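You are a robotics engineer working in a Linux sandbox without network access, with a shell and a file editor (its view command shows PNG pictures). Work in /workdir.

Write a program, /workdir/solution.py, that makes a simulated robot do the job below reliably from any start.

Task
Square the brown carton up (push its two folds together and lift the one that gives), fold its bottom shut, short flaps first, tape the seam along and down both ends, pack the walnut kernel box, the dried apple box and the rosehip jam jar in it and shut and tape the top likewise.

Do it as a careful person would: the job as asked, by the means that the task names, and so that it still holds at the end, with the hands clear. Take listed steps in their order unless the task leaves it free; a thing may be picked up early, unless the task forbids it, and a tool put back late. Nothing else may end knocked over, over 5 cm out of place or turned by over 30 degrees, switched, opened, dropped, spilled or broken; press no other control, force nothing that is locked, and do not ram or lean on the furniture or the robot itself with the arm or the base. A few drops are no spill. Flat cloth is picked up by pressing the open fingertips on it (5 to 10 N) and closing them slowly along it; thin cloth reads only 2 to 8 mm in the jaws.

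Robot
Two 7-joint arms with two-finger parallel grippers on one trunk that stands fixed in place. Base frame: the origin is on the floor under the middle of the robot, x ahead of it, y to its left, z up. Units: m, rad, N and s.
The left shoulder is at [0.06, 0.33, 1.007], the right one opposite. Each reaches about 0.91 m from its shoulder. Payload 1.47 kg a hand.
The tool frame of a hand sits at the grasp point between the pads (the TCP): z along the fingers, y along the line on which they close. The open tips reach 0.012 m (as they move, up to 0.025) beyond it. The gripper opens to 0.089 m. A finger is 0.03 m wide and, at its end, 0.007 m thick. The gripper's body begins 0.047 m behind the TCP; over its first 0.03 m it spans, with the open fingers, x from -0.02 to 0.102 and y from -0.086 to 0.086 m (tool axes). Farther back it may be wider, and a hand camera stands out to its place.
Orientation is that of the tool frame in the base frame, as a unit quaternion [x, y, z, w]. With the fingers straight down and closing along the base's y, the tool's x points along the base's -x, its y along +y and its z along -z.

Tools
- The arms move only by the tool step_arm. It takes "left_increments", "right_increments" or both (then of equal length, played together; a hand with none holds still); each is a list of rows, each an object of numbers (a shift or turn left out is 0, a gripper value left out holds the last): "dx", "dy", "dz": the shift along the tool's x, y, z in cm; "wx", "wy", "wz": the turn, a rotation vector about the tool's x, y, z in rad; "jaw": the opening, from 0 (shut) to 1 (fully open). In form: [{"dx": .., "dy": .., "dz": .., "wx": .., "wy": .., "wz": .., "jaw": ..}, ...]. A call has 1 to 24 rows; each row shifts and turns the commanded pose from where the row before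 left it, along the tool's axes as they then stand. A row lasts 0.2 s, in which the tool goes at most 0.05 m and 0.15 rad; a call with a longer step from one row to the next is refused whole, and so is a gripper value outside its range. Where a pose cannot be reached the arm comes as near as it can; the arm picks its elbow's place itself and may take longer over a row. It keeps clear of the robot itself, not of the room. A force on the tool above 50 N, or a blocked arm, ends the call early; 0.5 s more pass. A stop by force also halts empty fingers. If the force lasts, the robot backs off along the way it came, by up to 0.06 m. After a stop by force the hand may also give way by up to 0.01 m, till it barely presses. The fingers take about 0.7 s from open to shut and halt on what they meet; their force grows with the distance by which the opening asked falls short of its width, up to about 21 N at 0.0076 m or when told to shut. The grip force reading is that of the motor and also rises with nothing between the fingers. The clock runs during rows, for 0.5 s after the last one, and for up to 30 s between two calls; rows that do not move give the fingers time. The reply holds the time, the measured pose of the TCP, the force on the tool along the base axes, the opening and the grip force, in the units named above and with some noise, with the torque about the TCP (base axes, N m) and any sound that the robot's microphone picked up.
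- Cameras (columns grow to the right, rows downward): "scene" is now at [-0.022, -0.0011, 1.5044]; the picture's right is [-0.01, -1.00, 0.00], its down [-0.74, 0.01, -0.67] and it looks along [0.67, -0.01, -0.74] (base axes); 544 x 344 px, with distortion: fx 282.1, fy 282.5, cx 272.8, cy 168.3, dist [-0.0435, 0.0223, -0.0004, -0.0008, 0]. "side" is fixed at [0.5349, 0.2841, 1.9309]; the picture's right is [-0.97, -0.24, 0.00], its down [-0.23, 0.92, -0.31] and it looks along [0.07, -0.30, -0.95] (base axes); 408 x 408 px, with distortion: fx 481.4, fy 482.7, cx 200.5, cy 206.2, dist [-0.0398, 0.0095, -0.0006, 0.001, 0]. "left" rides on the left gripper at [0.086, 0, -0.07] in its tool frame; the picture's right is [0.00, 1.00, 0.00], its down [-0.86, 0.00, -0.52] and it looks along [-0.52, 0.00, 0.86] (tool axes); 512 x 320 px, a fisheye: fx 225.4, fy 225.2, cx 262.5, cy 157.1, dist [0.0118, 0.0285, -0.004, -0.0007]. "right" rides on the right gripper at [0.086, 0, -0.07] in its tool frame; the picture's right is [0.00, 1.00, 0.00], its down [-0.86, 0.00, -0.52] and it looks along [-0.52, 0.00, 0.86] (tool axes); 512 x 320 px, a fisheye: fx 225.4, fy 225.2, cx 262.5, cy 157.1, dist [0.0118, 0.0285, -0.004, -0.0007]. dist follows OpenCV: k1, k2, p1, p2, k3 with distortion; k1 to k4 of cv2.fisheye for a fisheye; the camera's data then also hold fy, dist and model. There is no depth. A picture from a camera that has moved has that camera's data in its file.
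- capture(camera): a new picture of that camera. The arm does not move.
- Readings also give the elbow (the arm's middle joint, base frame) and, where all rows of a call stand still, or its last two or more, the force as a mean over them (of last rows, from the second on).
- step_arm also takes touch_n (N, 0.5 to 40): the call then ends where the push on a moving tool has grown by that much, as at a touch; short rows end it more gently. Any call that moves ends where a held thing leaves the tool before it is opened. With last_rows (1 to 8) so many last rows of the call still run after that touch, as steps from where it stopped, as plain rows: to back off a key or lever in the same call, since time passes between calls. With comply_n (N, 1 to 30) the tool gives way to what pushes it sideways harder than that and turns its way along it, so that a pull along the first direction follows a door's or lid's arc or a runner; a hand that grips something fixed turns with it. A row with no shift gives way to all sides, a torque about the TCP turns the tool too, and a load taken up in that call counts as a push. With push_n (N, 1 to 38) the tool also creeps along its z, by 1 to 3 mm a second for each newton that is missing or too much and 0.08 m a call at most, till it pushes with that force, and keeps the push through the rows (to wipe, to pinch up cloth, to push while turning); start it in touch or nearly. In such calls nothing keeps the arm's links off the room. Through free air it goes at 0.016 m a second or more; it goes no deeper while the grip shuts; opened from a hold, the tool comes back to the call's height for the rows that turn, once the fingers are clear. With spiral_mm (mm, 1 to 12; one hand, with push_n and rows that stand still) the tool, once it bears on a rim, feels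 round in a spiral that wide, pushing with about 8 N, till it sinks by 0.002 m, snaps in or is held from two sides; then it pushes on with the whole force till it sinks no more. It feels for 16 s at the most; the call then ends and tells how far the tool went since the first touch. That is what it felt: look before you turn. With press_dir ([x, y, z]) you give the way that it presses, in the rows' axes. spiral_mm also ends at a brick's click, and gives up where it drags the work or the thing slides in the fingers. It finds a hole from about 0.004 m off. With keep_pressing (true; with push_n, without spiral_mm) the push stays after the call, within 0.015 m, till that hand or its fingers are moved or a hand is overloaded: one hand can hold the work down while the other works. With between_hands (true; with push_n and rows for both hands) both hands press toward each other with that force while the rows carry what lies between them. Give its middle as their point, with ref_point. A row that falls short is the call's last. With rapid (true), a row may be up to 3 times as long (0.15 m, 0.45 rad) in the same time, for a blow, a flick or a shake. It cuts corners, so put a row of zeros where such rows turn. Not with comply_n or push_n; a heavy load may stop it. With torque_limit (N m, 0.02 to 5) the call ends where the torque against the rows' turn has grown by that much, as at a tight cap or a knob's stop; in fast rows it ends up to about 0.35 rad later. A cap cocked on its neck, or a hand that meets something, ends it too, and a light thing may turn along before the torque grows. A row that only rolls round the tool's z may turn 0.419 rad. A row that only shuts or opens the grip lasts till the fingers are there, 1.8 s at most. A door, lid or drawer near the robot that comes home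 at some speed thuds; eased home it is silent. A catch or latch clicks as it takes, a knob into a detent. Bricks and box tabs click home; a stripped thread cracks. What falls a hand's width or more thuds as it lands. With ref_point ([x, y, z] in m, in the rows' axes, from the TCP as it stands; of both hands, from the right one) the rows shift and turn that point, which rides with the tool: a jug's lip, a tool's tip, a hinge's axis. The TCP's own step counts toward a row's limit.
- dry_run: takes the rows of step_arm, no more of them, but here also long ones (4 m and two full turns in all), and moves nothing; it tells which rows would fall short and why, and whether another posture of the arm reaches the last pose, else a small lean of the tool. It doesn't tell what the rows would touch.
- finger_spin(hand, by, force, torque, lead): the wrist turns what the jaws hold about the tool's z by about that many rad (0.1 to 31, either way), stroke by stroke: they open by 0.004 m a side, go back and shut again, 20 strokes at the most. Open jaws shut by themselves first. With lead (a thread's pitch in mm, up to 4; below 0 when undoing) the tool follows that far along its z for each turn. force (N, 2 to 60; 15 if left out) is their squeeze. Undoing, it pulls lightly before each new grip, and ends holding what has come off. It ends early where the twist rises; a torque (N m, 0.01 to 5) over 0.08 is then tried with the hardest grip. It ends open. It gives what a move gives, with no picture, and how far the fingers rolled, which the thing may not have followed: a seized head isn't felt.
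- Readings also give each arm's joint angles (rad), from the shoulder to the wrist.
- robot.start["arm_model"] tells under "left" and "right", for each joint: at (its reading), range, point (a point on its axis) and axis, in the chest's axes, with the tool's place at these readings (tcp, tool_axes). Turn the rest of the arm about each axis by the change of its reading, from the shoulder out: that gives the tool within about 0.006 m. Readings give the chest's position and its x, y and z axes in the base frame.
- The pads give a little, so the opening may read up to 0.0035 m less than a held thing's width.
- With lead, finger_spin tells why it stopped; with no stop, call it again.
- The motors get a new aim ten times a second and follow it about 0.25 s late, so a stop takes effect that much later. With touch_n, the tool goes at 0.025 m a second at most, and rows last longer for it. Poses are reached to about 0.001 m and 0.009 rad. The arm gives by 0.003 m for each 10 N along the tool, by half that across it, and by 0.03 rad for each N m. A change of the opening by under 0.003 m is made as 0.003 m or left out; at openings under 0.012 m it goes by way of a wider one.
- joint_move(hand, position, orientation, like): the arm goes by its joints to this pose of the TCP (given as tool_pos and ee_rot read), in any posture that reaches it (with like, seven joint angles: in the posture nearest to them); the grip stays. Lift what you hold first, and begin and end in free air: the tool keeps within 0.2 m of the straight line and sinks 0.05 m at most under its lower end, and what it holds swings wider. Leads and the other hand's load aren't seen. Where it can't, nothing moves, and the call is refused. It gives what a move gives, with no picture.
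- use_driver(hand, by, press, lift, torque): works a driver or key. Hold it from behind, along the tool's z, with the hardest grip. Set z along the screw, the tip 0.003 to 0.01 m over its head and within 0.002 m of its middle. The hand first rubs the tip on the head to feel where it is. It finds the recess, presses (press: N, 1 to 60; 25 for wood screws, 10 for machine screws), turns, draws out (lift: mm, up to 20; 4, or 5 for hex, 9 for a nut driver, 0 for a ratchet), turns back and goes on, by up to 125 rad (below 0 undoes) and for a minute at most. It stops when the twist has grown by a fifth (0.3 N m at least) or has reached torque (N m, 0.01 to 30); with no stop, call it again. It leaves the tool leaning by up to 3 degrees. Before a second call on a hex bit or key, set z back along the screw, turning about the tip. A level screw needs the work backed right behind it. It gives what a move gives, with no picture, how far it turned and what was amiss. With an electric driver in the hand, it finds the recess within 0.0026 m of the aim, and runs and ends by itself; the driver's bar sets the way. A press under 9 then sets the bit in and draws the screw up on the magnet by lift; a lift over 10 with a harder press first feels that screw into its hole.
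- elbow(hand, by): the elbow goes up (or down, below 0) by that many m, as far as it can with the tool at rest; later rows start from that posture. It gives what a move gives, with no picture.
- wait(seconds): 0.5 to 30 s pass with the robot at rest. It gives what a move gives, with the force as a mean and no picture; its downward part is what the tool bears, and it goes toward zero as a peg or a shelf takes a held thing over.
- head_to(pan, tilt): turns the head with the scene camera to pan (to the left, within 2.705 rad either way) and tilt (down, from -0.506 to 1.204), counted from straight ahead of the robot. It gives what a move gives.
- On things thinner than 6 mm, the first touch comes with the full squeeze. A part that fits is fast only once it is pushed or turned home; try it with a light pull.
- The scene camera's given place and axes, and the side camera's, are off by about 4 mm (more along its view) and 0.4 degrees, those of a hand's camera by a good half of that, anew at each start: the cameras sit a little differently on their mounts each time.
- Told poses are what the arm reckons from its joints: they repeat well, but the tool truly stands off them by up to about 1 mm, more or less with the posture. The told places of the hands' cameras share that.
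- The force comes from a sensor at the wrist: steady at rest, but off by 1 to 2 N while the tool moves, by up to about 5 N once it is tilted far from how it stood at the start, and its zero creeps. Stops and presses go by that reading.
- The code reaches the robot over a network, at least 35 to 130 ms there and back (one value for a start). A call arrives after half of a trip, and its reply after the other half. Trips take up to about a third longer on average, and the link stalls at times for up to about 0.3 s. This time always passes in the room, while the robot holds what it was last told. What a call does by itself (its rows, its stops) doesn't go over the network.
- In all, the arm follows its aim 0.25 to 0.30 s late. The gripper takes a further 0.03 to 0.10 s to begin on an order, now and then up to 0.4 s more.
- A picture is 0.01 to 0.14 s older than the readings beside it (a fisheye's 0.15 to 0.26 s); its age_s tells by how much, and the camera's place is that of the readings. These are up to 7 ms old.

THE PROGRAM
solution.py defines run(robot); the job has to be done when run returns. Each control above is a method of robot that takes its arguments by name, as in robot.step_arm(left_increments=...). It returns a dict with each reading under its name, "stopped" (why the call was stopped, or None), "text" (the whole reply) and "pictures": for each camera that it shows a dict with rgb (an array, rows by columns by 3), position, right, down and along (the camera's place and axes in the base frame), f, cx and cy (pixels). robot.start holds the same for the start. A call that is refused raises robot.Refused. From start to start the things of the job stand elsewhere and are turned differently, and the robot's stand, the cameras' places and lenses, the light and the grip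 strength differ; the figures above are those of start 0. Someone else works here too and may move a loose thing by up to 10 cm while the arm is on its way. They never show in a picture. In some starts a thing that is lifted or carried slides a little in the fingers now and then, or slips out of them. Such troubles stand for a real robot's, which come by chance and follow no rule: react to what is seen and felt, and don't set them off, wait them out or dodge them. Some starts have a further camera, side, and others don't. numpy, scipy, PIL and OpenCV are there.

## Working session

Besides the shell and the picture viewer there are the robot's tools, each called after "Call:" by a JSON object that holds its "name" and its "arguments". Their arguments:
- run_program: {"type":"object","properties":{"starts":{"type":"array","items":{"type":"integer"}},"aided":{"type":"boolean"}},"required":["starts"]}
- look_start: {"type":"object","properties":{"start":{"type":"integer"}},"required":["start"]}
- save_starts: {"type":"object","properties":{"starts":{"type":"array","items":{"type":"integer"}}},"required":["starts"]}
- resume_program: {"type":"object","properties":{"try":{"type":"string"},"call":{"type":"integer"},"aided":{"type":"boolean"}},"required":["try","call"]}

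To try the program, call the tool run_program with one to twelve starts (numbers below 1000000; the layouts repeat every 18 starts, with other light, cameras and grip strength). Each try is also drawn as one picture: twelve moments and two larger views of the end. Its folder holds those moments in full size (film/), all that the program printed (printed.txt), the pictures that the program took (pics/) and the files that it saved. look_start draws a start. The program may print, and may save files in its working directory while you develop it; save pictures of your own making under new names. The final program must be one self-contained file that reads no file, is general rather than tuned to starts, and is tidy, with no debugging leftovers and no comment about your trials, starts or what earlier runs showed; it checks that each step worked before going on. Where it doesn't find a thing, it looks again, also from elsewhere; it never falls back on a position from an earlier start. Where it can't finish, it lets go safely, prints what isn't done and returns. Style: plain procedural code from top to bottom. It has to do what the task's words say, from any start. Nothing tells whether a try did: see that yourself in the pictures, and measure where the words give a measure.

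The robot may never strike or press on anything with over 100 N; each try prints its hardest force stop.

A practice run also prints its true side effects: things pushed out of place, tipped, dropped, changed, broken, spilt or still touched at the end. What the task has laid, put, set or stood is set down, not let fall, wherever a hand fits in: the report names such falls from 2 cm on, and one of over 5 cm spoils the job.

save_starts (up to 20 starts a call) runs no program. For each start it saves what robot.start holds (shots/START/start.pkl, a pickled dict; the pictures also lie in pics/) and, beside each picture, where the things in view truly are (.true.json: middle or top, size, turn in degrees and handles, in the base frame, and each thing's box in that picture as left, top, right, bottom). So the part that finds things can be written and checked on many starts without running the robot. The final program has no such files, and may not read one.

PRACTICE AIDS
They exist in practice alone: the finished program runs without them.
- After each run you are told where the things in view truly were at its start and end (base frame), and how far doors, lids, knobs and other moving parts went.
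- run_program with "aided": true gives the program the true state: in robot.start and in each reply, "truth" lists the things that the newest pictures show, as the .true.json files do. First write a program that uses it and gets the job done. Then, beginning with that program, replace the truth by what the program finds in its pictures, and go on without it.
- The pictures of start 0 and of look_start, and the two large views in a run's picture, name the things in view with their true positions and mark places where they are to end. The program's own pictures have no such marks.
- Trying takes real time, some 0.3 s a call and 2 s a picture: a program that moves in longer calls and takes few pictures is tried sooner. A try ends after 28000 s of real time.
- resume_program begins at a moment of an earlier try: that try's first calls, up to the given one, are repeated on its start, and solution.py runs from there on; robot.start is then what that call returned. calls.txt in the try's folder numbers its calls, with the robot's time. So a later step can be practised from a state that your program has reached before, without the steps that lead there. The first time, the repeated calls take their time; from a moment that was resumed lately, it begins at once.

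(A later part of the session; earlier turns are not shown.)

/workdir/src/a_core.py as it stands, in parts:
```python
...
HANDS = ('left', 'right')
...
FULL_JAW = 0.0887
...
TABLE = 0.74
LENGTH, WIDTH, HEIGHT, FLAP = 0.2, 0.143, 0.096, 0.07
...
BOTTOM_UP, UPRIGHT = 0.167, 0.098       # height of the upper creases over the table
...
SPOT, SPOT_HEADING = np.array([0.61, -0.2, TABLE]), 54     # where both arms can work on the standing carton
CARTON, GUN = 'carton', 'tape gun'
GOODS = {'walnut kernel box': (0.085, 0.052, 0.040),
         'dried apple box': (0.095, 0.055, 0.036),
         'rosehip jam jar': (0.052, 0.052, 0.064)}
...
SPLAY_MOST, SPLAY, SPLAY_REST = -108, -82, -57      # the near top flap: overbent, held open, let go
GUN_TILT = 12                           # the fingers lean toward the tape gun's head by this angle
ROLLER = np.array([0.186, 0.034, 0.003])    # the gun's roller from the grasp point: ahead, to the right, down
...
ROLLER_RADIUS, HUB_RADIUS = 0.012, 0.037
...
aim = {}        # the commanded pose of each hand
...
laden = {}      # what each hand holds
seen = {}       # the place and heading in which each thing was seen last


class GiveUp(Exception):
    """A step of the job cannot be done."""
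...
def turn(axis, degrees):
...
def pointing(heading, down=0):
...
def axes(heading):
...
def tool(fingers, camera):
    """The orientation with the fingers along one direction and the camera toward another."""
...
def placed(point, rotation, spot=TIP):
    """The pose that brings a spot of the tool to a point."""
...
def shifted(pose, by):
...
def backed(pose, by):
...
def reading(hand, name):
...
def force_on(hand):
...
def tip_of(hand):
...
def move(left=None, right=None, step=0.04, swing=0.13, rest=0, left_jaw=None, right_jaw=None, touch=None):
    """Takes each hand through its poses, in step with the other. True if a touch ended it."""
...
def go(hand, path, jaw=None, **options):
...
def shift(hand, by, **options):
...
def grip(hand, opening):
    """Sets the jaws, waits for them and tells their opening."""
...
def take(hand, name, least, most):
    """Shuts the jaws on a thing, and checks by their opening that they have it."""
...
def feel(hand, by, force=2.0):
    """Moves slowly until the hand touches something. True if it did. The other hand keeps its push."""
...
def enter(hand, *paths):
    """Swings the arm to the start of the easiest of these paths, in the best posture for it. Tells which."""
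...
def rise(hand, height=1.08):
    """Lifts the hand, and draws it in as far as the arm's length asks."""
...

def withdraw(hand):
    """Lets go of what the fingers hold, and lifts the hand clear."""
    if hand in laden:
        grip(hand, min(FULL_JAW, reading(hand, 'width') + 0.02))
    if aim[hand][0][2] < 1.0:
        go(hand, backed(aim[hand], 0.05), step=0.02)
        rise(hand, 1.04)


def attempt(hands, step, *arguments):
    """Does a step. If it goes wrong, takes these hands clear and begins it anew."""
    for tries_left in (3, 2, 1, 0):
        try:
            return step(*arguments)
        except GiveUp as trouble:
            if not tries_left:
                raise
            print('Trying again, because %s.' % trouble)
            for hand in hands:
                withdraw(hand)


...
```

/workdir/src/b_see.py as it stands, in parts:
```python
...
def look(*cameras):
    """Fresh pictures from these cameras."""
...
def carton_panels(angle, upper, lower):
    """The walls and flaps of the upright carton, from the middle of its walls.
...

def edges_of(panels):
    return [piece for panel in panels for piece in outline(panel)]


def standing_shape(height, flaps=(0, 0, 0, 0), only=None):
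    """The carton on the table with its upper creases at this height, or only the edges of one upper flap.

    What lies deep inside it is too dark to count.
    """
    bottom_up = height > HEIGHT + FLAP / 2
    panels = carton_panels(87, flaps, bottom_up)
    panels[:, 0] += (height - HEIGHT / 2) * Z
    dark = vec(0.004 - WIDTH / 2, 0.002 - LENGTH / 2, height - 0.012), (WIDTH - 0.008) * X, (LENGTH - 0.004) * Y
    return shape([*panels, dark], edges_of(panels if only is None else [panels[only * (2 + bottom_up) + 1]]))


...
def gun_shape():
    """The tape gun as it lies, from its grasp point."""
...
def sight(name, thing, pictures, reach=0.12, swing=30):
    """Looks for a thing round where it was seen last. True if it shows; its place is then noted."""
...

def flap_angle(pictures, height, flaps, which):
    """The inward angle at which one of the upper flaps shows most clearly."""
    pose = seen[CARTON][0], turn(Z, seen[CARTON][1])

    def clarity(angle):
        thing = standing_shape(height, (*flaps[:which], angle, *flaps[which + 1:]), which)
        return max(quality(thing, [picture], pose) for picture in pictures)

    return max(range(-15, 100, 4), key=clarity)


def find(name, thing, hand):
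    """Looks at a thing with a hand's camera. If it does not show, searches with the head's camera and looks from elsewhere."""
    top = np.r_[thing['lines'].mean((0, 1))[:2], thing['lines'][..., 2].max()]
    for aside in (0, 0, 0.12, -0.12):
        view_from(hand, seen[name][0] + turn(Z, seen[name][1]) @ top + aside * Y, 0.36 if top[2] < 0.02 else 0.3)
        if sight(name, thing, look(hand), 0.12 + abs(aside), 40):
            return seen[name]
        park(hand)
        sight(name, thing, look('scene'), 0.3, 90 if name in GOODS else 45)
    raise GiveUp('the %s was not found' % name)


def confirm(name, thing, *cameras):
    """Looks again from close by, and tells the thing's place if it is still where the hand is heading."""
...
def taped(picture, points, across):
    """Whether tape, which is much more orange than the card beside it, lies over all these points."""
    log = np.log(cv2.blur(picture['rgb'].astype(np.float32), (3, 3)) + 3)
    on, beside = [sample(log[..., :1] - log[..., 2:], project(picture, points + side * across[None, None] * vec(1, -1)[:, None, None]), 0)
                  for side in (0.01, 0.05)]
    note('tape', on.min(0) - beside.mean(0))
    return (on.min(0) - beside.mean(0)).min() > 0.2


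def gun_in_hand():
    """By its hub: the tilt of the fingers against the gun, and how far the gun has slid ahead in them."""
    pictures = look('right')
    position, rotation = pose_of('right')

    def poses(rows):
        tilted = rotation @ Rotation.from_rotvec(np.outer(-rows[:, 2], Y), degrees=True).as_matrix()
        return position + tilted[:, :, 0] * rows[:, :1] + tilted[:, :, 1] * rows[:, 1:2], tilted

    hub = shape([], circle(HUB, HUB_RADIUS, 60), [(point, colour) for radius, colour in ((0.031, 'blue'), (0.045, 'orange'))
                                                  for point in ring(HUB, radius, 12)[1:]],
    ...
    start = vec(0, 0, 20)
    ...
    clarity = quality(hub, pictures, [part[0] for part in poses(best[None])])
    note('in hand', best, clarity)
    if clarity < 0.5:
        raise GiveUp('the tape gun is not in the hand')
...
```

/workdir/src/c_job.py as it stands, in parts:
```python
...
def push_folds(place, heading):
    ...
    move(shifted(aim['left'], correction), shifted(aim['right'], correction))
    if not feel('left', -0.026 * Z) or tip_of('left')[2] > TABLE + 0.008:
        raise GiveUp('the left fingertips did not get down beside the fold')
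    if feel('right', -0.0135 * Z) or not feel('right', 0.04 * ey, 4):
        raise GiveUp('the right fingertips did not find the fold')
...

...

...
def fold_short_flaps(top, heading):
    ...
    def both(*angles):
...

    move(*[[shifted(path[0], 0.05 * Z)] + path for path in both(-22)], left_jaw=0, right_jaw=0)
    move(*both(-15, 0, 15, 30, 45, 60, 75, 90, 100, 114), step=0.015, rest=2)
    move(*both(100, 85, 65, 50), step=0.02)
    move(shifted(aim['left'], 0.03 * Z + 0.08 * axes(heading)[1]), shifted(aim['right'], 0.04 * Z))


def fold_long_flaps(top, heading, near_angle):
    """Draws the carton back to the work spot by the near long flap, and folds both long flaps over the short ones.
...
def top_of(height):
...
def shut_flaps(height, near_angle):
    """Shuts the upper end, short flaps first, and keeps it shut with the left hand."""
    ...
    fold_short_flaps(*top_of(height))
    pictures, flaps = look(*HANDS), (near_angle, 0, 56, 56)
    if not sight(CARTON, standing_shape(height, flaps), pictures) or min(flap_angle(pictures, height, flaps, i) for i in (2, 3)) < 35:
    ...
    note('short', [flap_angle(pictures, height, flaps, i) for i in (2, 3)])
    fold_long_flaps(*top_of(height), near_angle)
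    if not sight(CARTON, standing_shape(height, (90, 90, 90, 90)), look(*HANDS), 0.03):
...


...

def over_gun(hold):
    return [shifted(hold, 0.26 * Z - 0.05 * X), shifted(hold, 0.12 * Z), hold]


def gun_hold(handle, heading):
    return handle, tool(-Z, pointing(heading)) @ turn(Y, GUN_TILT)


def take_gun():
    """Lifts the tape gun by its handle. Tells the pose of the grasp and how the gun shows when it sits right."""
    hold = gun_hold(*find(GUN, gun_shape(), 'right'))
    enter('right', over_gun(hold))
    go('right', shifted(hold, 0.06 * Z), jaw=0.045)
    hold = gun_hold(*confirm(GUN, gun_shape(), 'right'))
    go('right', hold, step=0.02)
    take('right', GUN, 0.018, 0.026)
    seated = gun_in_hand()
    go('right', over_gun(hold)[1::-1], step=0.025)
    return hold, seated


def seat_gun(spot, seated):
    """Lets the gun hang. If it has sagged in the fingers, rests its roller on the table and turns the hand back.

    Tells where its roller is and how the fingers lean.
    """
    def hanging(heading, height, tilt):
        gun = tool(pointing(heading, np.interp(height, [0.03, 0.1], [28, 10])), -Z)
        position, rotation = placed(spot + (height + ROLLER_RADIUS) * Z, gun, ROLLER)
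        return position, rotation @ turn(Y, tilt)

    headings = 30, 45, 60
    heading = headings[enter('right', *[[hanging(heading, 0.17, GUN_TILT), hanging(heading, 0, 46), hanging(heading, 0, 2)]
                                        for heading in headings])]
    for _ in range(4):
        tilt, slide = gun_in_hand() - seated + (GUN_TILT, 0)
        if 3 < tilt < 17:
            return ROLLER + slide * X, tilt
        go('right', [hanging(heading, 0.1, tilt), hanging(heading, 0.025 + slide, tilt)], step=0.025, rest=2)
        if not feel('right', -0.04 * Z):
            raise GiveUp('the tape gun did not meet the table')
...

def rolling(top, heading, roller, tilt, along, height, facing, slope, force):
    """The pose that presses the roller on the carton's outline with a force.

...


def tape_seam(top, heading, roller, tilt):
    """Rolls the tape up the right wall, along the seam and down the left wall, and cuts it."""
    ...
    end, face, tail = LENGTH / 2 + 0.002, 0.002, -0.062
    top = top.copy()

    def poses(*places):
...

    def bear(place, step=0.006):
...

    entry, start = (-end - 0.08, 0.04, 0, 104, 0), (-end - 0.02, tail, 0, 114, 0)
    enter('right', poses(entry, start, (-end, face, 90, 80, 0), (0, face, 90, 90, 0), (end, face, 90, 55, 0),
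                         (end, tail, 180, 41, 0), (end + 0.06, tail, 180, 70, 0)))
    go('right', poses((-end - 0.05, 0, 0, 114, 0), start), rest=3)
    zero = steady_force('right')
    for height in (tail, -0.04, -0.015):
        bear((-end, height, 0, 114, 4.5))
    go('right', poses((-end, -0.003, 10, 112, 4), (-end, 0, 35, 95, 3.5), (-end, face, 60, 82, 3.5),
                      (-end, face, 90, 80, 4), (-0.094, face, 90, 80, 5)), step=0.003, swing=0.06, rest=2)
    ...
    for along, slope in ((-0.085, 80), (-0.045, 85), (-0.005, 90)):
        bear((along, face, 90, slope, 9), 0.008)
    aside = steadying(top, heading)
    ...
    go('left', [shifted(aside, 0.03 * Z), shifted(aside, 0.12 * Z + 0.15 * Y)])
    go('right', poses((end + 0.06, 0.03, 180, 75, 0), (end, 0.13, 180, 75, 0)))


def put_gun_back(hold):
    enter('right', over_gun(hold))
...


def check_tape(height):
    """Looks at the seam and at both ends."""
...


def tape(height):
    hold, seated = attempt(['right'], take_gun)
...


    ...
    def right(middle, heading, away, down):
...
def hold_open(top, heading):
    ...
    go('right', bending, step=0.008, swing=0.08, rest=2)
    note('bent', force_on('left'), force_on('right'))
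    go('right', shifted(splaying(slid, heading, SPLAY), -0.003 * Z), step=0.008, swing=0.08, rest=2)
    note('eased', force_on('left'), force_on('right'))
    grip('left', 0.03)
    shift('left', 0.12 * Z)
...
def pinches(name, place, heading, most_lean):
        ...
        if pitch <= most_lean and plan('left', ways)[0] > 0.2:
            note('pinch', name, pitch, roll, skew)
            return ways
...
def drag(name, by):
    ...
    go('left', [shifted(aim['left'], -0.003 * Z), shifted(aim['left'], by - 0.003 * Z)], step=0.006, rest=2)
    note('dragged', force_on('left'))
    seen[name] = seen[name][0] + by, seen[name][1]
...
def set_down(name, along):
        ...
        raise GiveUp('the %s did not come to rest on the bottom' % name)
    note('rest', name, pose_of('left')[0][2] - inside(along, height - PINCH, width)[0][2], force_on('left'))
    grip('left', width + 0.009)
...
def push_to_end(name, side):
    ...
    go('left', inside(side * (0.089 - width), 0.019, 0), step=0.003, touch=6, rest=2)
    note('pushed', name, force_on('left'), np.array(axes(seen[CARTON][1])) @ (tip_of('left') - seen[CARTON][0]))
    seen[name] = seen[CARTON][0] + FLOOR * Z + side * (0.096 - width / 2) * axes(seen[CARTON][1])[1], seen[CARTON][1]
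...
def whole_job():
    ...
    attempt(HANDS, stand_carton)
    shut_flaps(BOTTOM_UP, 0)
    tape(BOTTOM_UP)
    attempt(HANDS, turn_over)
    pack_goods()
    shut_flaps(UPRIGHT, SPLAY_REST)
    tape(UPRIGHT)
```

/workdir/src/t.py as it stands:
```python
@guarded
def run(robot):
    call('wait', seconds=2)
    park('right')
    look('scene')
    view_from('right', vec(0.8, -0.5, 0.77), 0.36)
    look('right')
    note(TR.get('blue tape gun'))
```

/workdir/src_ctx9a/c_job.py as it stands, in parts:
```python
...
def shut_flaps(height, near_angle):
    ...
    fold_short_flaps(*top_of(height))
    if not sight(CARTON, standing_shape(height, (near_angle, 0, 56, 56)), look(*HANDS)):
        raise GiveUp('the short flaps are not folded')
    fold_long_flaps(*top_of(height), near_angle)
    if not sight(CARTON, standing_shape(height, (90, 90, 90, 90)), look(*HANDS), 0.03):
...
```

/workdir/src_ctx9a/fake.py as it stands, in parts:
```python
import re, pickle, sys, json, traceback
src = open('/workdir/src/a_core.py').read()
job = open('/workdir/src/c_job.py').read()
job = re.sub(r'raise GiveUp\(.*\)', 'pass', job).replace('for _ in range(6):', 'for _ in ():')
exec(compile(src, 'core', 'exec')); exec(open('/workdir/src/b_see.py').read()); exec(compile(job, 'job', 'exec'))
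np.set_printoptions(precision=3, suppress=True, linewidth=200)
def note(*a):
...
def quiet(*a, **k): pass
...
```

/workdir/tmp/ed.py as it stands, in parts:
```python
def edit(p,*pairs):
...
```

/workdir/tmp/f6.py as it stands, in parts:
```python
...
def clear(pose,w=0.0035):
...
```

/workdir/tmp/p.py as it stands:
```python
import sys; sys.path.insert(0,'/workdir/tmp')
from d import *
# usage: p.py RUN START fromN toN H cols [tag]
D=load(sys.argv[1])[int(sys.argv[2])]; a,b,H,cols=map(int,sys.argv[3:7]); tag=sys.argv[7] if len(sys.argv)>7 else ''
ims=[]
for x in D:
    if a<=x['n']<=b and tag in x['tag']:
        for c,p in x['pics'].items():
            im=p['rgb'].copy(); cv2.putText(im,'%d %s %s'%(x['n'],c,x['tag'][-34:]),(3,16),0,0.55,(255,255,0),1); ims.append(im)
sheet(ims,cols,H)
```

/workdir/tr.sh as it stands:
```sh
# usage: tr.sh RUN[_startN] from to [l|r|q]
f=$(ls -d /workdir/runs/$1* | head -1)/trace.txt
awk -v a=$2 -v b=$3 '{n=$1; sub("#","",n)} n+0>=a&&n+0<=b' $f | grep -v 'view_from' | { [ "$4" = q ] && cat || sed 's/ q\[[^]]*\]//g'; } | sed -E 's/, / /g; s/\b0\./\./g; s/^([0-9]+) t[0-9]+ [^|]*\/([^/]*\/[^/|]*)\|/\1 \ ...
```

```bash
cd /workdir && python3 tmp/p.py 071 47 0 20 400 2; grep -n "057\|058" runs/058*/printed.txt | head -3; head -12 runs/058*/trace.txt | cut -d'|' -f1,3 | cut -c1-160;  sed -n 1,3p runs/058*/calls.txt; grep -n "in hand" runs/057*/printed.txt runs/058*/printed.txt runs/070*/printed.txt | cut -c1-100 | head -8
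```

```text
2 t556 report:1059/gun_in_hand:473/look:415/c1:1062 | [0.644, -0.665, 1.033] F[-1.2, 0.0, -4.1] w0.0220 q[-0.7, 0.7, 0.2, 1.0, 0.0, 1.4, -0.8]
4 t558 seat_gun:731/c1:1062 | [0.662, -0.63, 1.086] F[-0.4, 0.3, -3.9] w0.0220 q[-0.8, 0.6, 0.4, 1.1, 0.1, 1.3, -0.4]
6 t559 gun:731/c1:1063/report:1059/gun_in_hand:473/look:415/c1:1062 | [0.661, -0.629, 1.087] F[-0.8, 0.3, -4.2] w0.0220 q[-0.8, 0.6, 0.4, 1.1, 0.1, 1.3, -0.4]
8 t561 seat_gun:731/c1:1062 | [0.676, -0.591, 1.122] F[-0.6, 0.4, -4.1] w0.0220 q[-0.9, 0.5, 0.6, 1.2, 0.3, 1.2, 0.1]
10 t562 gun:731/c1:1063/report:1059/gun_in_hand:473/look:415/c1:1062 | [0.676, -0.591, 1.122] F[-0.8, -0.4, -4.6] w0.0220 q[-0.9, 0.5, 0.6, 1.2, 0.2, 1.2, 0.1]
12 t564 seat_gun:731/c1:1062 | [0.69, -0.559, 1.126] F[-0.6, 0.2, -4.2] w0.0220 q[-1.1, 0.5, 0.8, 1.3, 0.4, 1.1, 0.6]
14 t565 gun:731/c1:1063/report:1059/gun_in_hand:473/look:415/c1:1062 | [0.69, -0.558, 1.126] F[-0.5, 0.5, -4.3] w0.0220 q[-1.1, 0.5, 0.8, 1.3, 0.4, 1.1, 0.6]
16 t567 seat_gun:731/c1:1062 | [0.701, -0.536, 1.112] F[-0.2, 0.4, -4.4] w0.0220 q[-1.2, 0.6, 0.9, 1.4, 0.5, 1.0, 1.1]
18 t568 gun:731/c1:1063/report:1059/gun_in_hand:473/look:415/c1:1062 | [0.701, -0.536, 1.112] F[-0.5, 0.5, -4.4] w0.0220 q[-1.2, 0.6, 0.9, 1.4, 0.5, 1.0, 1.1]
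20 t570 seat_gun:731/c1:1062 | [0.705, -0.524, 1.106] F[-0.2, 0.4, -4.5] w0.0220 q[-1.3, 0.7, 1.1, 1.5, 0.6, 0.9, 1.6]
22 t571 gun:731/c1:1063/report:1059/gun_in_hand:473/look:415/c1:1062 | [0.705, -0.524, 1.106] F[-0.3, 0.4, -4.5] w0.0220 q[-1.3, 0.7, 1.1, 1.5, 0.6, 0.9, 1.6]
24 t572 seat_gun:734/gun_in_hand:473/look:415/c1:1062 | [0.705, -0.524, 1.106] F[-0.4, 0.4, -4.4] w0.0220 q[-1.3, 0.7, 1.1, 1.5, 0.6, 0.9, 1.6]
1 0.8 s step_arm
2 2.6 s joint_move
3 4.5 s joint_move
runs/057_start8/printed.txt:5:#40 in hand 13.2 -0.0030 0.0018 27.2
runs/058_start8/printed.txt:1:#3 in hand 32.2 0.0070 0.0015 25.2
runs/058_start8/printed.txt:3:#7 in hand 32.8 0.0075 0.0013 24.0
runs/058_start8/printed.txt:5:#11 in hand 33.5 0.0072 0.0008 24.7
runs/058_start8/printed.txt:7:#15 in hand 33.2 0.0067 0.0013 26.2
runs/058_start8/printed.txt:9:#19 in hand 33.2 0.0070 0.0018 26.3
runs/058_start8/printed.txt:11:#23 in hand 33.2 0.0067 0.0020 24.8
runs/058_start8/printed.txt:13:#25 in hand 33.2 0.0067 0.0020 25.1
```

View /workdir/tmp/a.png

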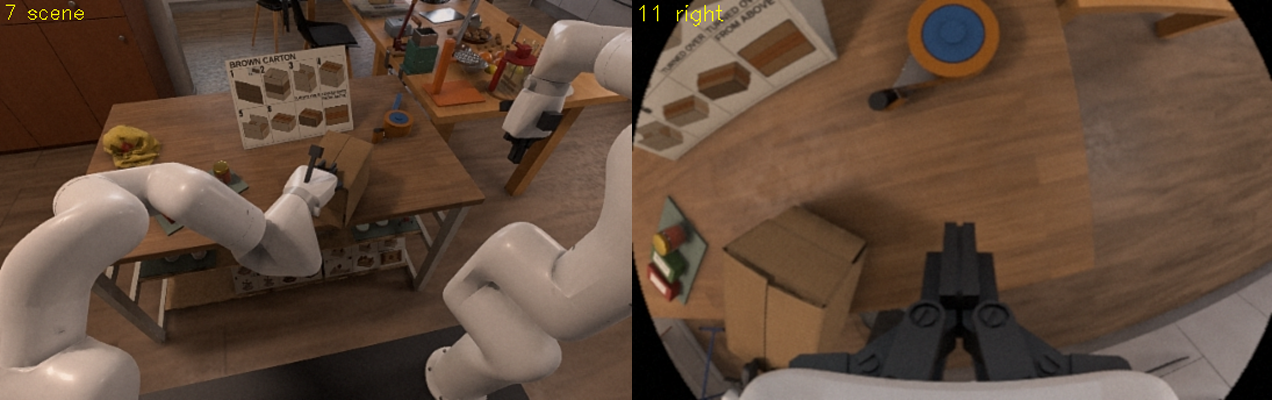

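```bash
cd /workdir && for s in 45 49 50; do echo $s; grep -h '^#.*\(corner\|bear \[-0.0[0-9]* 0.0020\)' runs/070_start$s/trace.txt | cut -c1-90; done; for s in 45 46 47 48 49 50; do grep -h 'fold_short' runs/070_start$s/trace.txt | sed 's/ q\[[^]]*\]//g' | grep -o 'F\[[^]]*\]' | tr '\n' ' '; echo; done
```

```text
45
#155 corner [1.4 -0.200 7.7] 0.0221
#156 bear [-0.0850 0.0020 90 80 9] [1.9 -0.300 11.7] 0.0221
#157 bear [-0.0850 0.0020 90 80 9] [1.200 -0.300 9.8] 0.0221
#158 bear [-0.0450 0.0020 90 85 9] [1.300 -0.600 10.3] 0.0221
#159 bear [-0.0050 0.0020 90 90 9] [1.200 -0.600 10.9] 0.0221
#160 bear [-0.0050 0.0020 90 90 9] [1.5 -0.200 8.4] 0.0221
#169 corner [0.300 0.100 -0.1000] 0.0221
#447 corner [1.100 -0.1000 6.9] 0.0221
#448 bear [-0.0850 0.0020 90 80 9] [1.000 -1.000 10.9] 0.0221
#449 bear [-0.0850 0.0020 90 80 9] [0.900 -0.800 9.7] 0.0221
#450 bear [-0.0450 0.0020 90 85 9] [1.6 -0.500 10.5] 0.0221
#451 bear [-0.0450 0.0020 90 85 9] [1.100 -0.700 8.8] 0.0221
#452 bear [-0.0050 0.0020 90 90 9] [1.000 -0.200 9.8] 0.0221
#460 corner [-0.1000 0.0000 0.200] 0.0221
49
#153 corner [4.4 -3.5 5.1] 0.0223
#154 bear [-0.0850 0.0020 90 80 9] [5.7 -3.8 4.3] 0.0241
#155 bear [-0.0850 0.0020 90 80 9] [5.2 -3.8 6.8] 0.0241
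#156 bear [-0.0850 0.0020 90 80 9] [4.7 -3.7 9.4] 0.0241
#157 bear [-0.0450 0.0020 90 85 9] [6.2 -4.0 8.0] 0.0304
#158 bear [-0.0050 0.0020 90 90 9] [7.7 -5.0 7.5] 0.0380
#159 bear [-0.0050 0.0020 90 90 9] [7.9 -5.1 7.7] 0.0380
50
#173 corner [3.0 -2.2 6.2] 0.0220
#174 bear [-0.0850 0.0020 90 80 9] [1.200 -0.700 11.8] 0.0220
#175 bear [-0.0850 0.0020 90 80 9] [1.4 -0.300 10.5] 0.0220
#176 bear [-0.0850 0.0020 90 80 9] [0.500 -0.600 9.3] 0.0220
#177 bear [-0.0450 0.0020 90 85 9] [0.500 -0.500 9.0] 0.0220
#178 bear [-0.0050 0.0020 90 90 9] [1.3 -0.500 10.7] 0.0220
#179 bear [-0.0050 0.0020 90 90 9] [0.900 -0.400 7.7] 0.0220
#187 corner [0.200 0.100 0.400] 0.0220
#447 corner [3.3 -2.3 6.0] 0.0220
#448 bear [-0.0850 0.0020 90 80 9] [0.900 -0.800 13.1] 0.0220
#449 bear [-0.0850 0.0020 90 80 9] [1.000 -0.600 10.2] 0.0220
#450 bear [-0.0450 0.0020 90 85 9] [0.800 -0.600 9.8] 0.0220
#451 bear [-0.0050 0.0020 90 90 9] [1.300 -0.500 10.0] 0.0220
#461 corner [-0.200 0.800 -0.600] 0.0220
F[-1.3, 1.3, 1.2] F[0.4, 0.5, -0.3] F[0.9, -0.7, 4.0] F[-0.9, 1.0, 2.0] F[-1.6, 1.3, 0.8] F[-0.4, -0.1, 1.4] F[-1.3, 0.9, 1.3] F[0.2, -0.2, 0.0] F[-1.5, 1.6, 0.6] F[1.0, -0.2, -0.5] F[1.0, -1.0, 2.7] F[0.9, -0.4, 2.4] F[-1.0, 1.1, 1.2] F[1.1, 0.0, -0.1] F[-1.2, 1.5, 0.8] F[0.9, 0.0, -0.1] 
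F[-1.1, 0.4, 0.0] F[-0.1, 0.3, -0.2] F[1.4, -2.3, 4.0] F[-0.4, 0.4, 2.0] F[-0.7, 0.1, -0.4] F[-0.2, 0.0, 0.2] F[-0.8, 0.2, -0.5] F[0.0, -0.1, -0.1] 
F[2.9, 0.1, -1.8] F[-0.2, 0.0, 0.0] F[4.2, -2.5, 2.7] F[-0.9, 1.0, 2.1] F[3.0, 0.5, -1.2] F[-0.2, 0.3, 0.6] F[2.9, 0.1, -1.6] F[-0.5, -0.1, -0.1] 
F[-0.5, 0.5, 0.6] F[0.5, 0.1, 0.7] F[1.3, -1.2, 2.8] F[-0.1, -0.2, 3.6] F[-0.4, 0.4, 0.2] F[0.1, 0.1, 0.3] F[-0.4, 0.4, 0.2] F[0.1, 0.3, 0.1] 
F[0.0, -0.2, -0.5] F[-0.5, 0.1, -0.3] F[1.7, -2.0, 2.2] F[-0.5, 0.0, 1.8] F[-0.2, -0.2, -0.3] F[0.0, 0.1, 0.1] F[0.2, 0.0, -0.5] F[-0.2, 0.1, -0.3] 
F[0.7, -0.2, -0.3] F[-0.1, 0.1, 0.0] F[2.4, -1.9, 2.5] F[-0.7, 0.1, 2.1] F[0.9, 0.2, -0.3] F[-0.4, 0.2, 0.1] F[0.3, -0.6, -0.1] F[0.3, 0.1, -0.1] F[1.3, 0.2, 0.1] F[-0.5, -0.1, -0.7] F[3.0, -1.2, 1.6] F[-0.2, -0.6, 2.1] F[0.7, -0.1, 0.4] F[-0.1, -0.1, -0.8] F[0.8, 0.1, -0.1] F[-0.2, 0.3, -1.1] 
```

```bash
cd /workdir && for s in 45 46 47 48 49 50; do grep -h 'push_folds' runs/070_start$s/trace.txt | grep -v '^#' | sed 's/ q\[[^]]*\]//g' | awk -v s=$s '{print s, $0}' | grep ':9[0-9][0-9] ' | cut -d'|' -f1 | awk '{print $4}' | sed 's/.*://' | tr '\n' ' '; echo; done | head -2; grep -n "the fold did not give" solution.py; for s in 45 46 47 48 49 50; do L=$(grep -n "the fold did not give" solution.py | cut -d: -f1); grep -h "push_folds:$((L-2)) " runs/070_start$s/trace.txt | sed 's/ q\[[^]]*\]//g' | cut -d'|' -f2,3; echo; done; sh tr.sh 070_start50 20 34
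```

```text
900 900 903 904 905 906 908 909 
900 900 903 904 905 906 908 909 
902:        raise GiveUp('the fold did not give')
 [0.64, -0.105, 0.768] F[0.9, 5.3, 1.4] w0.0000 | [0.638, -0.409, 0.877] F[-0.4, -5.2, 2.8] w0.0000
 [0.638, -0.105, 0.768] F[-1.2, 6.0, 1.9] w0.0000 | [0.639, -0.404, 0.881] F[0.0, -4.7, 2.5] w0.0000

 [0.655, -0.08, 0.768] F[1.8, 5.0, 0.5] w0.0000 | [0.632, -0.393, 0.867] F[-0.8, -6.0, 2.5] w0.0000
 [0.643, -0.08, 0.768] F[0.8, 5.2, 1.6] w0.0000 | [0.642, -0.379, 0.881] F[-0.5, -4.9, 2.5] w0.0000

 [0.64, -0.022, 0.768] F[1.4, 3.8, 0.3] w0.0000 | [0.651, -0.336, 0.867] F[0.4, -4.5, 1.6] w0.0000
 [0.639, -0.022, 0.768] F[0.6, 4.1, 1.0] w0.0000 | [0.638, -0.322, 0.88] F[0.2, -4.2, 1.7] w0.0000

 [0.638, -0.135, 0.768] F[-0.2, 6.4, 1.7] w0.0000 | [0.639, -0.435, 0.881] F[0.4, -4.5, 1.9] w0.0000
 [0.638, -0.135, 0.768] F[0.1, 6.2, 1.5] w0.0000 | [0.639, -0.435, 0.881] F[0.4, -4.6, 2.0] w0.0000

 [0.629, -0.126, 0.767] F[-1.6, 5.0, 0.1] w0.0000 | [0.661, -0.447, 0.858] F[0.0, -4.5, 1.2] w0.0000
 [0.64, -0.146, 0.768] F[-0.2, 3.4, 1.0] w0.0000 | [0.64, -0.448, 0.88] F[0.1, -3.0, 0.4] w0.0000

 [0.637, -0.073, 0.775] F[-1.6, 2.5, 6.4] w0.0000 | [0.64, -0.369, 0.874] F[-0.2, -0.3, 0.2] w0.0000
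 [0.638, -0.079, 0.775] F[-1.0, 2.2, 6.6] w0.0000 | [0.64, -0.369, 0.88] F[-0.1, -0.2, 0.4] w0.0000
 [0.64, -0.086, 0.768] F[0.2, 5.5, 1.6] w0.0000 | [0.64, -0.385, 0.88] F[0.0, -4.5, 2.5] w0.0000
 [0.64, -0.086, 0.768] F[0.5, 5.1, 1.0] w0.0000 | [0.64, -0.385, 0.88] F[-0.1, -4.6, 2.7] w0.0000

20 square_up:947/push_folds:881 | [.588 -.006 .965] F[.4 -.9 -.4] w0.0888 | [.605 -.229 1.022] F[-.2 .1 .2] w0.0888
21 square_up:947/push_folds:882 | [.588 -.006 .965] F[.0 -.2 -.1] w0.0888 | [.597 -.376 .967] F[-.4 .2 .8] w0.0888
22 square_up:947/push_folds:883 | [.628 -.005 .785] F[.2 -.4 -.1] w0.0000 | [.637 -.375 .787] F[.0 -.3 .0] w0.0000
23 look:1584/look:524 | [.628 -.005 .785] F[.3 -.3 .1] w0.0000 | [.637 -.375 .787] F[.0 -.1 .1] w0.0000
#25 see square_up/push_folds/confirm carton (.645 -.120 2) q0.30 moved 2 err -0 2 .7 
26 square_up:947/push_folds:886 | [.629 -.006 .785] F[.2 -.5 .1] w0.0000 | [.639 -.377 .786] F[-.3 -.1 .5] w0.0000
27 square_up:947/push_folds:887 | [.63 -.006 .771] F[-.1 -1.1 .0] w0.0000 | [.639 -.377 .786] F[-.3 -.1 .0] w0.0000
28 square_up:947/push_folds:889 | [.63 -.006 .772] F[.2 -.7 -.2] w0.0000 | [.639 -.377 .774] F[.0 .0 .3] w0.0000
29 square_up:947/push_folds:889 | [.631 -.004 .773] F[.0 .9 .7] w0.0000 | [.638 -.355 .773] F[-.1 -.4 .3] w0.0000
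30 square_up:947/push_folds:889 | [.631 -.006 .772] F[-.5 2.0 2.9] w0.0000 | [.638 -.356 .773] F[-.1 -1.1 .5] w0.0000
31 square_up:947/push_folds:900 | [.637 -.073 .775] F[-1.6 2.5 6.4] w0.0000 | [.64 -.369 .874] F[-.2 -.3 .2] w0.0000
32 square_up:947/push_folds:900 | [.638 -.079 .775] F[-1.0 2.2 6.6] w0.0000 | [.64 -.369 .88] F[-.1 -.2 .4] w0.0000
33 attempt:445/withdraw:431 | [.624 -.071 .819] F[-.4 -.6 -.4] w0.0000 | [.64 -.369 .879] F[.1 -.3 .2] w0.0000
34 attempt:445/withdraw:432 | [.624 -.072 1.04] F[-.1 -.7 .3] w0.0000 | [.64 -.369 .879] F[-.1 -.2 .0] w0.0000
```

```bash
cd /workdir && cat > tmp/e1.py <<'EOF'
exec(open('tmp/ed.py').read())
edit('a_core.py',
(("def withdraw(hand):","def attempt("),'''def withdraw(hand):
    """Lifts the hand clear. It lets go of what it holds, but for the tape gun."""
    if laden.get(hand) == GUN:
        return rise(hand, 1.2)
    if hand in laden:
        grip(hand, min(FULL_JAW, reading(hand, 'width') + 0.02))
    if aim[hand][0][2] < 1.0:
        go(hand, backed(aim[hand], 0.05), step=0.02)
        rise(hand, 1.04)


'''),
("seen = {}       # the place and heading in which each thing was seen last\n",
 "seen = {}       # the place and heading in which each thing was seen last\nborrowed = {}   # the grasp in which the tape gun was taken, until it is laid back\n"))
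edit('b_see.py',
(("def flap_angle(","def find("),""),
("def standing_shape(height, flaps=(0, 0, 0, 0), only=None):\n    \"\"\"The carton on the table with its upper creases at this height, or only the edges of one upper flap.\n\n    What lies deep inside it is too dark to count.\n    \"\"\"\n    bottom_up = height > HEIGHT + FLAP / 2\n    panels = carton_panels(87, flaps, bottom_up)",
 "def standing_shape(height, flaps=(0, 0, 0, 0)):\n    \"\"\"The carton on the table with its upper creases at this height. What lies deep inside is too dark to count.\"\"\"\n    panels = carton_panels(87, flaps, height > HEIGHT + FLAP / 2)"),
("edges_of(panels if only is None else [panels[only * (2 + bottom_up) + 1]])","edges_of(panels)"),
("0.3, 90 if name in GOODS else 45)","0.3, {CARTON: 45, GUN: 180}.get(name, 90))"),
("    note('tape', on.min(0) - beside.mean(0))\n","    quiet('tape', on.min(0) - beside.mean(0))\n"),
("    note('in hand', best, clarity)\n","    quiet('in hand', best, clarity)\n"))
edit('c_job.py',
('''    if not feel('left', -0.026 * Z) or tip_of('left')[2] > TABLE + 0.008:
        raise GiveUp('the left fingertips did not get down beside the fold')
''','''    if not any(feel('left', (TABLE - 0.005 - tip_of('left')[2]) * Z) and tip_of('left')[2] < TABLE + 0.0055 for _ in range(2)):
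        raise GiveUp('the left fingertips did not get down beside the fold')
    quiet('left tip', tip_of('left'))
'''),
('''100, 114), step=0.015, rest=2)
    move(*both(100, 85, 65, 50), step=0.02)
    move(shifted(aim['left'], 0.03 * Z + 0.08 * axes(heading)[1]), shifted(aim['right'], 0.04 * Z))
''','''100, 114), step=0.015, rest=4)
    pushes = [force_on(hand) for hand in HANDS]
    move(*both(100, 85, 65, 50), step=0.02)
    move(shifted(aim['left'], 0.03 * Z + 0.08 * axes(heading)[1]), shifted(aim['right'], 0.04 * Z), rest=4)
    quiet('short', [push - force_on(hand) for hand, push in zip(HANDS, pushes)])
    if any(np.linalg.norm(push - force_on(hand)) < 1 for hand, push in zip(HANDS, pushes)):
        raise GiveUp('a short flap was not felt')
'''),
(("    pictures, flaps = look(*HANDS), (near_angle","    fold_long_flaps(*top"),'''    if not sight(CARTON, standing_shape(height, (near_angle, 0, 56, 56)), look(*HANDS)):
        raise GiveUp('the carton with its short flaps folded was not seen')
'''),
(("def over_gun(hold):","def rolling("),'''def over_gun(hold):
    return [shifted(hold, 0.14 * Z - 0.02 * X), shifted(hold, 0.06 * Z), hold]


def gun_hold(handle, heading):
    return handle, tool(-Z, pointing(heading)) @ turn(Y, GUN_TILT)


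def take_gun():
    """Lifts the tape gun by its handle. Tells how it shows in the hand's camera when it sits right."""
    hold = gun_hold(*find(GUN, gun_shape(), 'right'))
    enter('right', over_gun(hold))
    go('right', over_gun(hold)[1], jaw=0.045)
    hold = gun_hold(*confirm(GUN, gun_shape(), 'right'))
    go('right', hold, step=0.02)
    take('right', GUN, 0.018, 0.026)
    borrowed.setdefault(GUN, (hold, seen[GUN]))
    seated = gun_in_hand()
    go('right', over_gun(hold)[1::-1], step=0.025)
    return seated


def lay_gun_back():
    """Lays the tape gun where it was taken. If it has slipped from the fingers, picks it up for that."""
    if GUN not in borrowed:
        return
    if 'right' not in laden:
        take_gun()
        rise('right')
    hold, place = borrowed[GUN]
    enter('right', over_gun(hold))
    go('right', [over_gun(hold)[1], shifted(hold, 0.008 * Z)], step=0.02, rest=2)
    feel('right', -0.009 * Z, 6)
    grip('right', 0.045)
    shift('right', 0.15 * Z)
    seen[GUN] = place
    del borrowed[GUN]


def gun_seat(seated):
    """Where the roller is from the grasp point, and by what angle the fingers lean against the gun."""
    tilt, slide = gun_in_hand() - seated + (GUN_TILT, 0)
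    return ROLLER + slide * X, tilt


def seat_gun(seated):
    """Lets the gun hang. If it has sagged in the fingers, rests its roller on the table and turns the hand back."""
    def hanging(heading, height, tilt):
        gun = tool(pointing(heading, np.interp(height, [0.03, 0.1], [28, 10])), -Z)
        position, rotation = placed(GUN_SPOT + (height + ROLLER_RADIUS) * Z, gun, ROLLER)
        return position, rotation @ turn(Y, tilt)

    headings = 30, 45, 60
    heading = headings[enter('right', *[[hanging(heading, 0.07, GUN_TILT), hanging(heading, 0, 46), hanging(heading, 0, 2)]
                                        for heading in headings])]
    for _ in range(4):
        roller, tilt = gun_seat(seated)
        if 3 < tilt < 17:
            return
        go('right', [hanging(heading, 0.06, tilt), hanging(heading, 0.025 + roller[0] - ROLLER[0], tilt)], step=0.025, rest=2)
        if not feel('right', -0.04 * Z):
            raise GiveUp('the tape gun did not meet the table')
        position, rotation = shifted(aim['right'], -0.002 * Z)
        go('right', [(position, rotation), (position, rotation @ turn(Y, 2 - tilt))], swing=0.05, rest=3)
        quiet('seat', force_on('right'))
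        go('right', [hanging(heading, height, GUN_TILT) for height in (0.03, 0.07)], step=0.025)
    raise GiveUp('the tape gun does not sit right in the hand')


'''),
("def tape_seam(top, heading, roller, tilt):","def tape_seam(top, heading, seated):"),
("    top = top.copy()\n","    top, roller, tilt = top.copy(), ROLLER, GUN_TILT\n"),
("(-end - 0.08, 0.04, 0, 104, 0), (-end - 0.02, tail, 0, 114, 0)","(-end - 0.08, tail + 0.02, 0, 104, 0), (-end - 0.02, tail, 0, 114, 0)"),
("    go('right', poses((-end - 0.05, 0, 0, 114, 0), start), rest=3)\n","    roller, tilt = gun_seat(seated)\n    go('right', poses(start), step=0.02, rest=3)\n"),
(("    go('right', poses((-end, -0.003, 10, 112, 4)","        bear((along, face, 90, slope, 9)"),'''    go('right', poses((-end, -0.003, 10, 112, 4), (-end, face, 30, 98, 1.5), (-end, face + 0.004, 55, 85, 0),
                      (-0.098, face + 0.007, 90, 80, 0), (-0.093, face + 0.005, 90, 80, 0)), step=0.003, swing=0.06, rest=2)
    quiet('corner', force_on('right') - zero, reading('right', 'width'))
    for along, slope in ((-0.092, 80), (-0.045, 85), (-0.005, 90)):
'''),
("    go('right', poses((end + 0.06, 0.03, 180, 75, 0), (end, 0.13, 180, 75, 0)))\n",
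 "    go('right', poses((end + 0.06, 0.03, 180, 75, 0), (end, 0.07, 90, 75, 0), (-end - 0.1, 0.07, 90, 95, 0)))\n"),
(("def put_gun_back(hold):","def check_tape"),""),
(("def tape(height):","\n\n# -----"),'''def run_tape(height):
    lay_gun_back()
    seated = take_gun()
    seat_gun(seated)
    sight(CARTON, standing_shape(height, (90, 90, 90, 90)), look('left'), 0.03)
    tape_seam(*top_of(height), seated)


def tape(height):
    attempt(['right'], run_tape, height)
    attempt(['right'], lay_gun_back)
    check_tape(height)
'''),
("    shut_flaps(BOTTOM_UP, 0)\n","    attempt(HANDS, shut_flaps, BOTTOM_UP, 0)\n"),
("    shut_flaps(UPRIGHT, SPLAY_REST)\n","    attempt(HANDS, shut_flaps, UPRIGHT, SPLAY_REST)\n"),
("    note('bent', force_on('left'), force_on('right'))\n",""),("    note('eased', force_on('left'), force_on('right'))\n",""),
("note('pinch'","quiet('pinch'"),("note('rest'","quiet('rest'"),("note('pushed'","quiet('pushed'"),("note('dragged'","quiet('dragged'"))
edit('a_core.py',("CARTON, GUN = ","GUN_SPOT = np.array([0.66, -0.52, TABLE])     # where the tape gun is set right in the fingers\nCARTON, GUN = "))
EOF
python3 tmp/e1.py; printf '@guarded\ndef run(robot):\n    whole_job()\n' > src/t.py; sh b.sh; cat tmp/f5.py; cat src/fake.py | head -60
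```

```text
exec(open('src/fake.py').read())
def note(*a):
    if a[0]=='enter': SC.append('%s%.2f'%(a[1][0],a[3]))
def report(R,*tag):
    miss={}
    for e in R.log:
        if e['miss']>1e-3 or e['lim']<0.03 or e['gap']<0.005 or e['low']<0.01: k=e['who']+e['h'][0]+('M' if e['miss']>1e-3 else 'L%d'%e['j'] if e['lim']<0.03 else 'G' if e['gap']<.005 else 'T'); miss[k]=max(miss.get(k,-1),round(e['miss'] if e['miss']>1e-3 else -e['lim'] if e['lim']<.03 else -e['gap'],3))
    print(*tag,*SC,{k:float(v) for k,v in miss.items()})
fold,h,gun,goods,things=layout(8)
if __name__=='__main__':
  z,near=((BOTTOM_UP,0),(UPRIGHT,SPLAY_REST))[int(sys.argv[1])]
  for dx,dy,h in [(0,0,54),(.02,0,52),(-.015,0,54),(0,.02,54),(0,-.025,52),(0,0,47),(0,0,58),(.015,-.015,48),(.02,-.015,55)]:
    SC=[]; R=Fake(8); start_up(); R.log=[]; pl=SPOT+vec(dx,dy,0); seen.update({CARTON:(pl,h),GUN:gun})
    try:
        shut_flaps(z,near); seen[CARTON]=pl,h; tape(z)
        if z>.1: turn_over()
    except Exception as e: SC.append(repr(e)[:40])
    report(R,z,dx,dy,h)
import re, pickle, sys, json, traceback
src = open('/workdir/src/a_core.py').read()
job = open('/workdir/src/c_job.py').read()
job = re.sub(r'raise GiveUp\(.*\)', 'pass', job).replace('for _ in range(6):', 'for _ in ():')
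exec(compile(src, 'core', 'exec')); exec(open('/workdir/src/b_see.py').read()); exec(compile(job, 'job', 'exec'))
np.set_printoptions(precision=3, suppress=True, linewidth=200)
def note(*a):
    if a[0] == 'enter' and (a[3] < 0.3 or VERB): print('  enter', a[1], a[2], '%.2f' % a[3], np.round(a[4], 1))
VERB = False; link["verbose"] = True
def hand_sph(w, gun=False):
    t = tip_reach(w); s = []
    for g in (1, -1):
        for x in (0.008, -0.008):
            for z in (t - 0.006, t - 0.022, t - 0.038): s.append((x, g * (w / 2 + 0.002), z, 0.007))
        s += [(0, g * (0.024 + 0.42 * w), -0.035, 0.015), (0, g * (0.037 + 0.4 * w), -0.06, 0.014), (0, g * 0.022, -0.075, 0.03), (0, g * 0.018, -0.115, 0.035)]
    s += [(0, 0, z, 0.043) for z in (-0.15, -0.19, -0.24, -0.29)] + [(-0.04, 0, -0.098, 0.02), (0.092, 0, -0.078, 0.02), (0.06, 0, -0.1, 0.012)]
    n0 = len(s)
    if gun: s += [(-x, 0, 0, 0.018) for x in (0, 0.03, 0.06, 0.085)] + [(0.092 + 0.028 * np.cos(a), -0.026 + 0.028 * np.sin(a), 0.003, 0.03) for a in np.arange(6) * 1.047] + [(x, 0.025, z, 0.014) for x in (0.15, 0.175) for z in (-0.014, 0.02)]
    s = np.array(s); s[n0:, :3] = s[n0:, :3] @ turn(Y, GUN_TILT)
    return s
def arm_sph(h, q, w, gun):
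    (p, R), P, A = forward(h, q); s = hand_sph(w, gun); o = [np.c_[p + s[:, :3] @ R.T, s[:, 3]]]
    knee = P[5] + A[4] * ((P[3] - P[5]) @ A[4]) * 0.65
    for a, b, r in ((P[6], P[5], 0.05), (P[5], knee, 0.048), (knee, P[3], 0.055), (P[3], P[2] * 0.7 + P[1] * 0.3, 0.06), (P[2] * 0.7 + P[1] * 0.3, P[1], 0.062)):
        o.append([[*(a + (b - a) * k), r] for k in np.linspace(0, 1, 5)])
    return np.vstack(o), P[3]
def gap(a, b): return (np.linalg.norm(a[:, None, :3] - b[None, :, :3], axis=2) - a[:, None, 3] - b[None, :, 3]).min()
def swivel(h, q):
    _, P, A = forward(h, q); S = P[1]; a = unit(P[5] - S); e = P[3] - S; e = e - a * (e @ a); up = unit(Z - a * a[2]); out = np.cross(up, a) * (1 if h == 'left' else -1)
    return np.degrees(np.arctan2(e @ out, e @ up))
def posture(h, pose, phi, seed):
    q, m = solve(h, pose, np.array(seed, float), 80)
    for _ in range(80):
        (p, R), P, A = forward(h, q); J = np.vstack([np.cross(A, p - P).T, A.T]); n = np.linalg.svd(J)[2][-1]
        d = (swivel(h, q + 0.01 * n) - swivel(h, q)) / 0.01; e = phi - swivel(h, q)
        if abs(e) < 1: break
        q, m = solve(h, pose, q + n * np.clip(e / d, -0.1, 0.1))
    return q
class Fake:
    class Refused(Exception): pass
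    def __init__(s, n=0):
        s.start = pickle.load(open('/workdir/shots/%d/start.pkl' % n, 'rb')); read_arms(s.start)
        s.q = {h: np.array(s.start[h + '_joint angles']) for h in HANDS}; s.w = dict(left=FULL_JAW, right=FULL_JAW)
        s.cmd = {h: forward(h, s.q[h])[0] for h in HANDS}; s.gun = False; s.carton = np.zeros((0, 4)); s.phi = {}; s.log = []; s.things = np.zeros((0, 4))
        link.update(robot=s, reply=s.reply()); aim.update({h: pose_of(h) for h in HANDS})
    def reply(s):
        r = dict(stopped=None, text='snap')
        for h in HANDS:
            p, R = forward(h, s.q[h])[0]
            r.update({h + '_tool_pos': p, h + '_ee_rot': Rotation.from_matrix(R).as_quat(), h + '_wrist_force': np.zeros(3), h + '_wrist_torque': np.zeros(3), h + '_width': s.w[h], h + '_joint angles': s.q[h].copy()})
        return r
    def rate(s, hs, miss, free=False):
        fr = [f for f in traceback.extract_stack() if f.filename == 'job']
        who = '%s:%d' % (fr[0].name[:12], fr[-1].lineno) if fr else '-'
        S = {h: arm_sph(h, s.q[h], s.w[h], s.gun and h == 'right') for h in HANDS}; g = gap(S['left'][0], S['right'][0])
        for h in hs:
            lo, hi = arms[h]['limits'].T; m = np.minimum(s.q[h] - lo, hi - s.q[h]); a = S[h][0][-25:]
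            over = a[a[:, 0] + a[:, 3] > 0.51]; body = a[:-10]
            s.log.append(dict(who=who, h=h, q=s.q[h].copy(), lim=m.min(), j=m.argmin() + 1, miss=miss[h], gap=g, el=S[h][1], low=(over[:, 2] - over[:, 3]).min() - TABLE if len(over) else 1,
                              trunk=(np.hypot(np.maximum(0, a[:, 0] - 0.0), np.maximum(0, np.abs(a[:, 1]) - 0.1)) - a[:, 3])[:-5].min(), things=gap(S[h][0], s.things) if len(s.things) else 1, swing=min(gap(S[h][0], s.carton) if len(s.carton) else 1, (S[h][0][:, 2] - S[h][0][:, 3]).min() - TABLE - 0.03, 0.88 - (S[h][0][:, 0] + S[h][0][:, 3]).max()) if free else 1))
```

```bash
cd /workdir && sed -n 61,124p src/fake.py | cut -c1-260 | grep -n "def \|gun" ; (python3 tmp/f5.py 0 > tmp/o0.txt 2>&1 &  python3 tmp/f5.py 1 > tmp/o1.txt 2>&1; wait); cat tmp/o0.txt tmp/o1.txt | cut -c1-220
```

```text
1:    def step_arm(s, left_increments=None, right_increments=None, **k):
13:    def joint_move(s, hand, position, orientation, like):
18:    def elbow(s, hand, by):
26:    def head_to(s, **k): return s.reply()
27:    def show(s, only=None, bad=False, tag=''):
37:def feel(hand, by, force=2.0):
39:def take(hand,*a): laden[hand]=a[0]; link['robot'].w[hand]=a[1]+0.003
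40:def gun_in_hand(): return vec(12,0)
41:def state(): pass
42:def press(*a, **k): return True
43:def start_up():
45:def layout(n):
55:    g = T.get('blue tape gun') or dict(centre=[0.72, -0.55, 0.77], yaw=0); u, v = axes(g['yaw']); p = np.array(g['centre']) - 0.054 * u - 0.019 * v; p[2] = 0.772
59:def look(*a): return []
60:def sight(*a): return True
61:def quiet(*a, **k): pass
63:def blob(c, h, hx, hy, z0, z1):
0.167 0 0 54 l0.28 r0.90 r0.97 r0.72 r0.70 r0.24 r0.72 r0.97 l0.58 l0.14 r0.68 {}
0.167 0.02 0 52 l0.29 r0.80 r0.97 r0.72 r0.70 r0.25 r0.72 r0.87 l0.58 l0.21 r0.59 {'tape:402rM': 0.092}
0.167 -0.015 0 54 l0.26 r0.90 r0.97 r0.72 r0.70 r0.20 r0.72 r0.95 l0.58 l0.10 r0.80 {}
0.167 0 0.02 54 l0.25 r0.91 r0.97 r0.72 r0.70 r0.21 r0.72 r0.97 l0.56 l0.13 r0.73 {}
0.167 0 -0.025 52 l0.28 r0.92 r0.97 r0.72 r0.70 r0.22 r0.72 r0.97 l0.58 l0.20 r0.69 {}
0.167 0 0 47 l0.29 r0.89 r0.97 r0.72 r0.70 r0.20 r0.72 r0.96 l0.62 l0.23 r0.82 {}
0.167 0 0 58 l0.24 r0.82 r0.97 r0.72 r0.70 r0.31 r0.72 r0.96 l0.60 l0.07 r0.47 {}
0.167 0.015 -0.015 48 l0.33 r0.91 r0.97 r0.72 r0.70 r0.24 r0.72 r0.95 l0.64 l0.23 r0.77 {}
0.167 0.02 -0.015 55 l0.28 r0.73 r0.97 r0.72 r0.70 r0.29 r0.72 r0.86 l0.58 l0.19 r0.34 {'tape:402rM': 0.108}
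0.098 0 0 54 l0.14 r0.98 r0.97 r0.72 r0.70 r0.30 r0.72 r1.04 l0.44 {'tape:402rM': 0.073}
0.098 0.02 0 52 l0.17 r0.99 r0.97 r0.72 r0.70 r0.26 r0.72 r1.02 l0.48 {}
0.098 -0.015 0 54 l0.10 r0.95 r0.97 r0.72 r0.70 r0.27 r0.72 r1.01 l0.41 {'tape:402rM': 0.062}
0.098 0 0.02 54 l0.11 r0.98 r0.97 r0.72 r0.70 r0.25 r0.72 r1.04 l0.40 {}
0.098 0 -0.025 52 l0.19 r0.97 r0.97 r0.72 r0.70 r0.32 r0.72 r1.03 l0.48 {'tape:402rM': 0.071}
0.098 0 0 47 l0.14 r0.95 r0.97 r0.72 r0.70 r0.18 r0.72 r1.02 l0.46 {}
0.098 0 0 58 l0.11 r0.99 r0.97 r0.72 r0.70 r0.32 r0.72 r1.05 l0.46 {'tape:402rM': 0.088}
0.098 0.015 -0.015 48 l0.14 r0.98 r0.97 r0.72 r0.70 r0.20 r0.72 r1.05 l0.50 {}
0.098 0.02 -0.015 55 l0.19 r0.95 r0.97 r0.72 r0.70 r0.36 r0.72 r1.01 l0.49 {'tape:402rM': 0.094}
```

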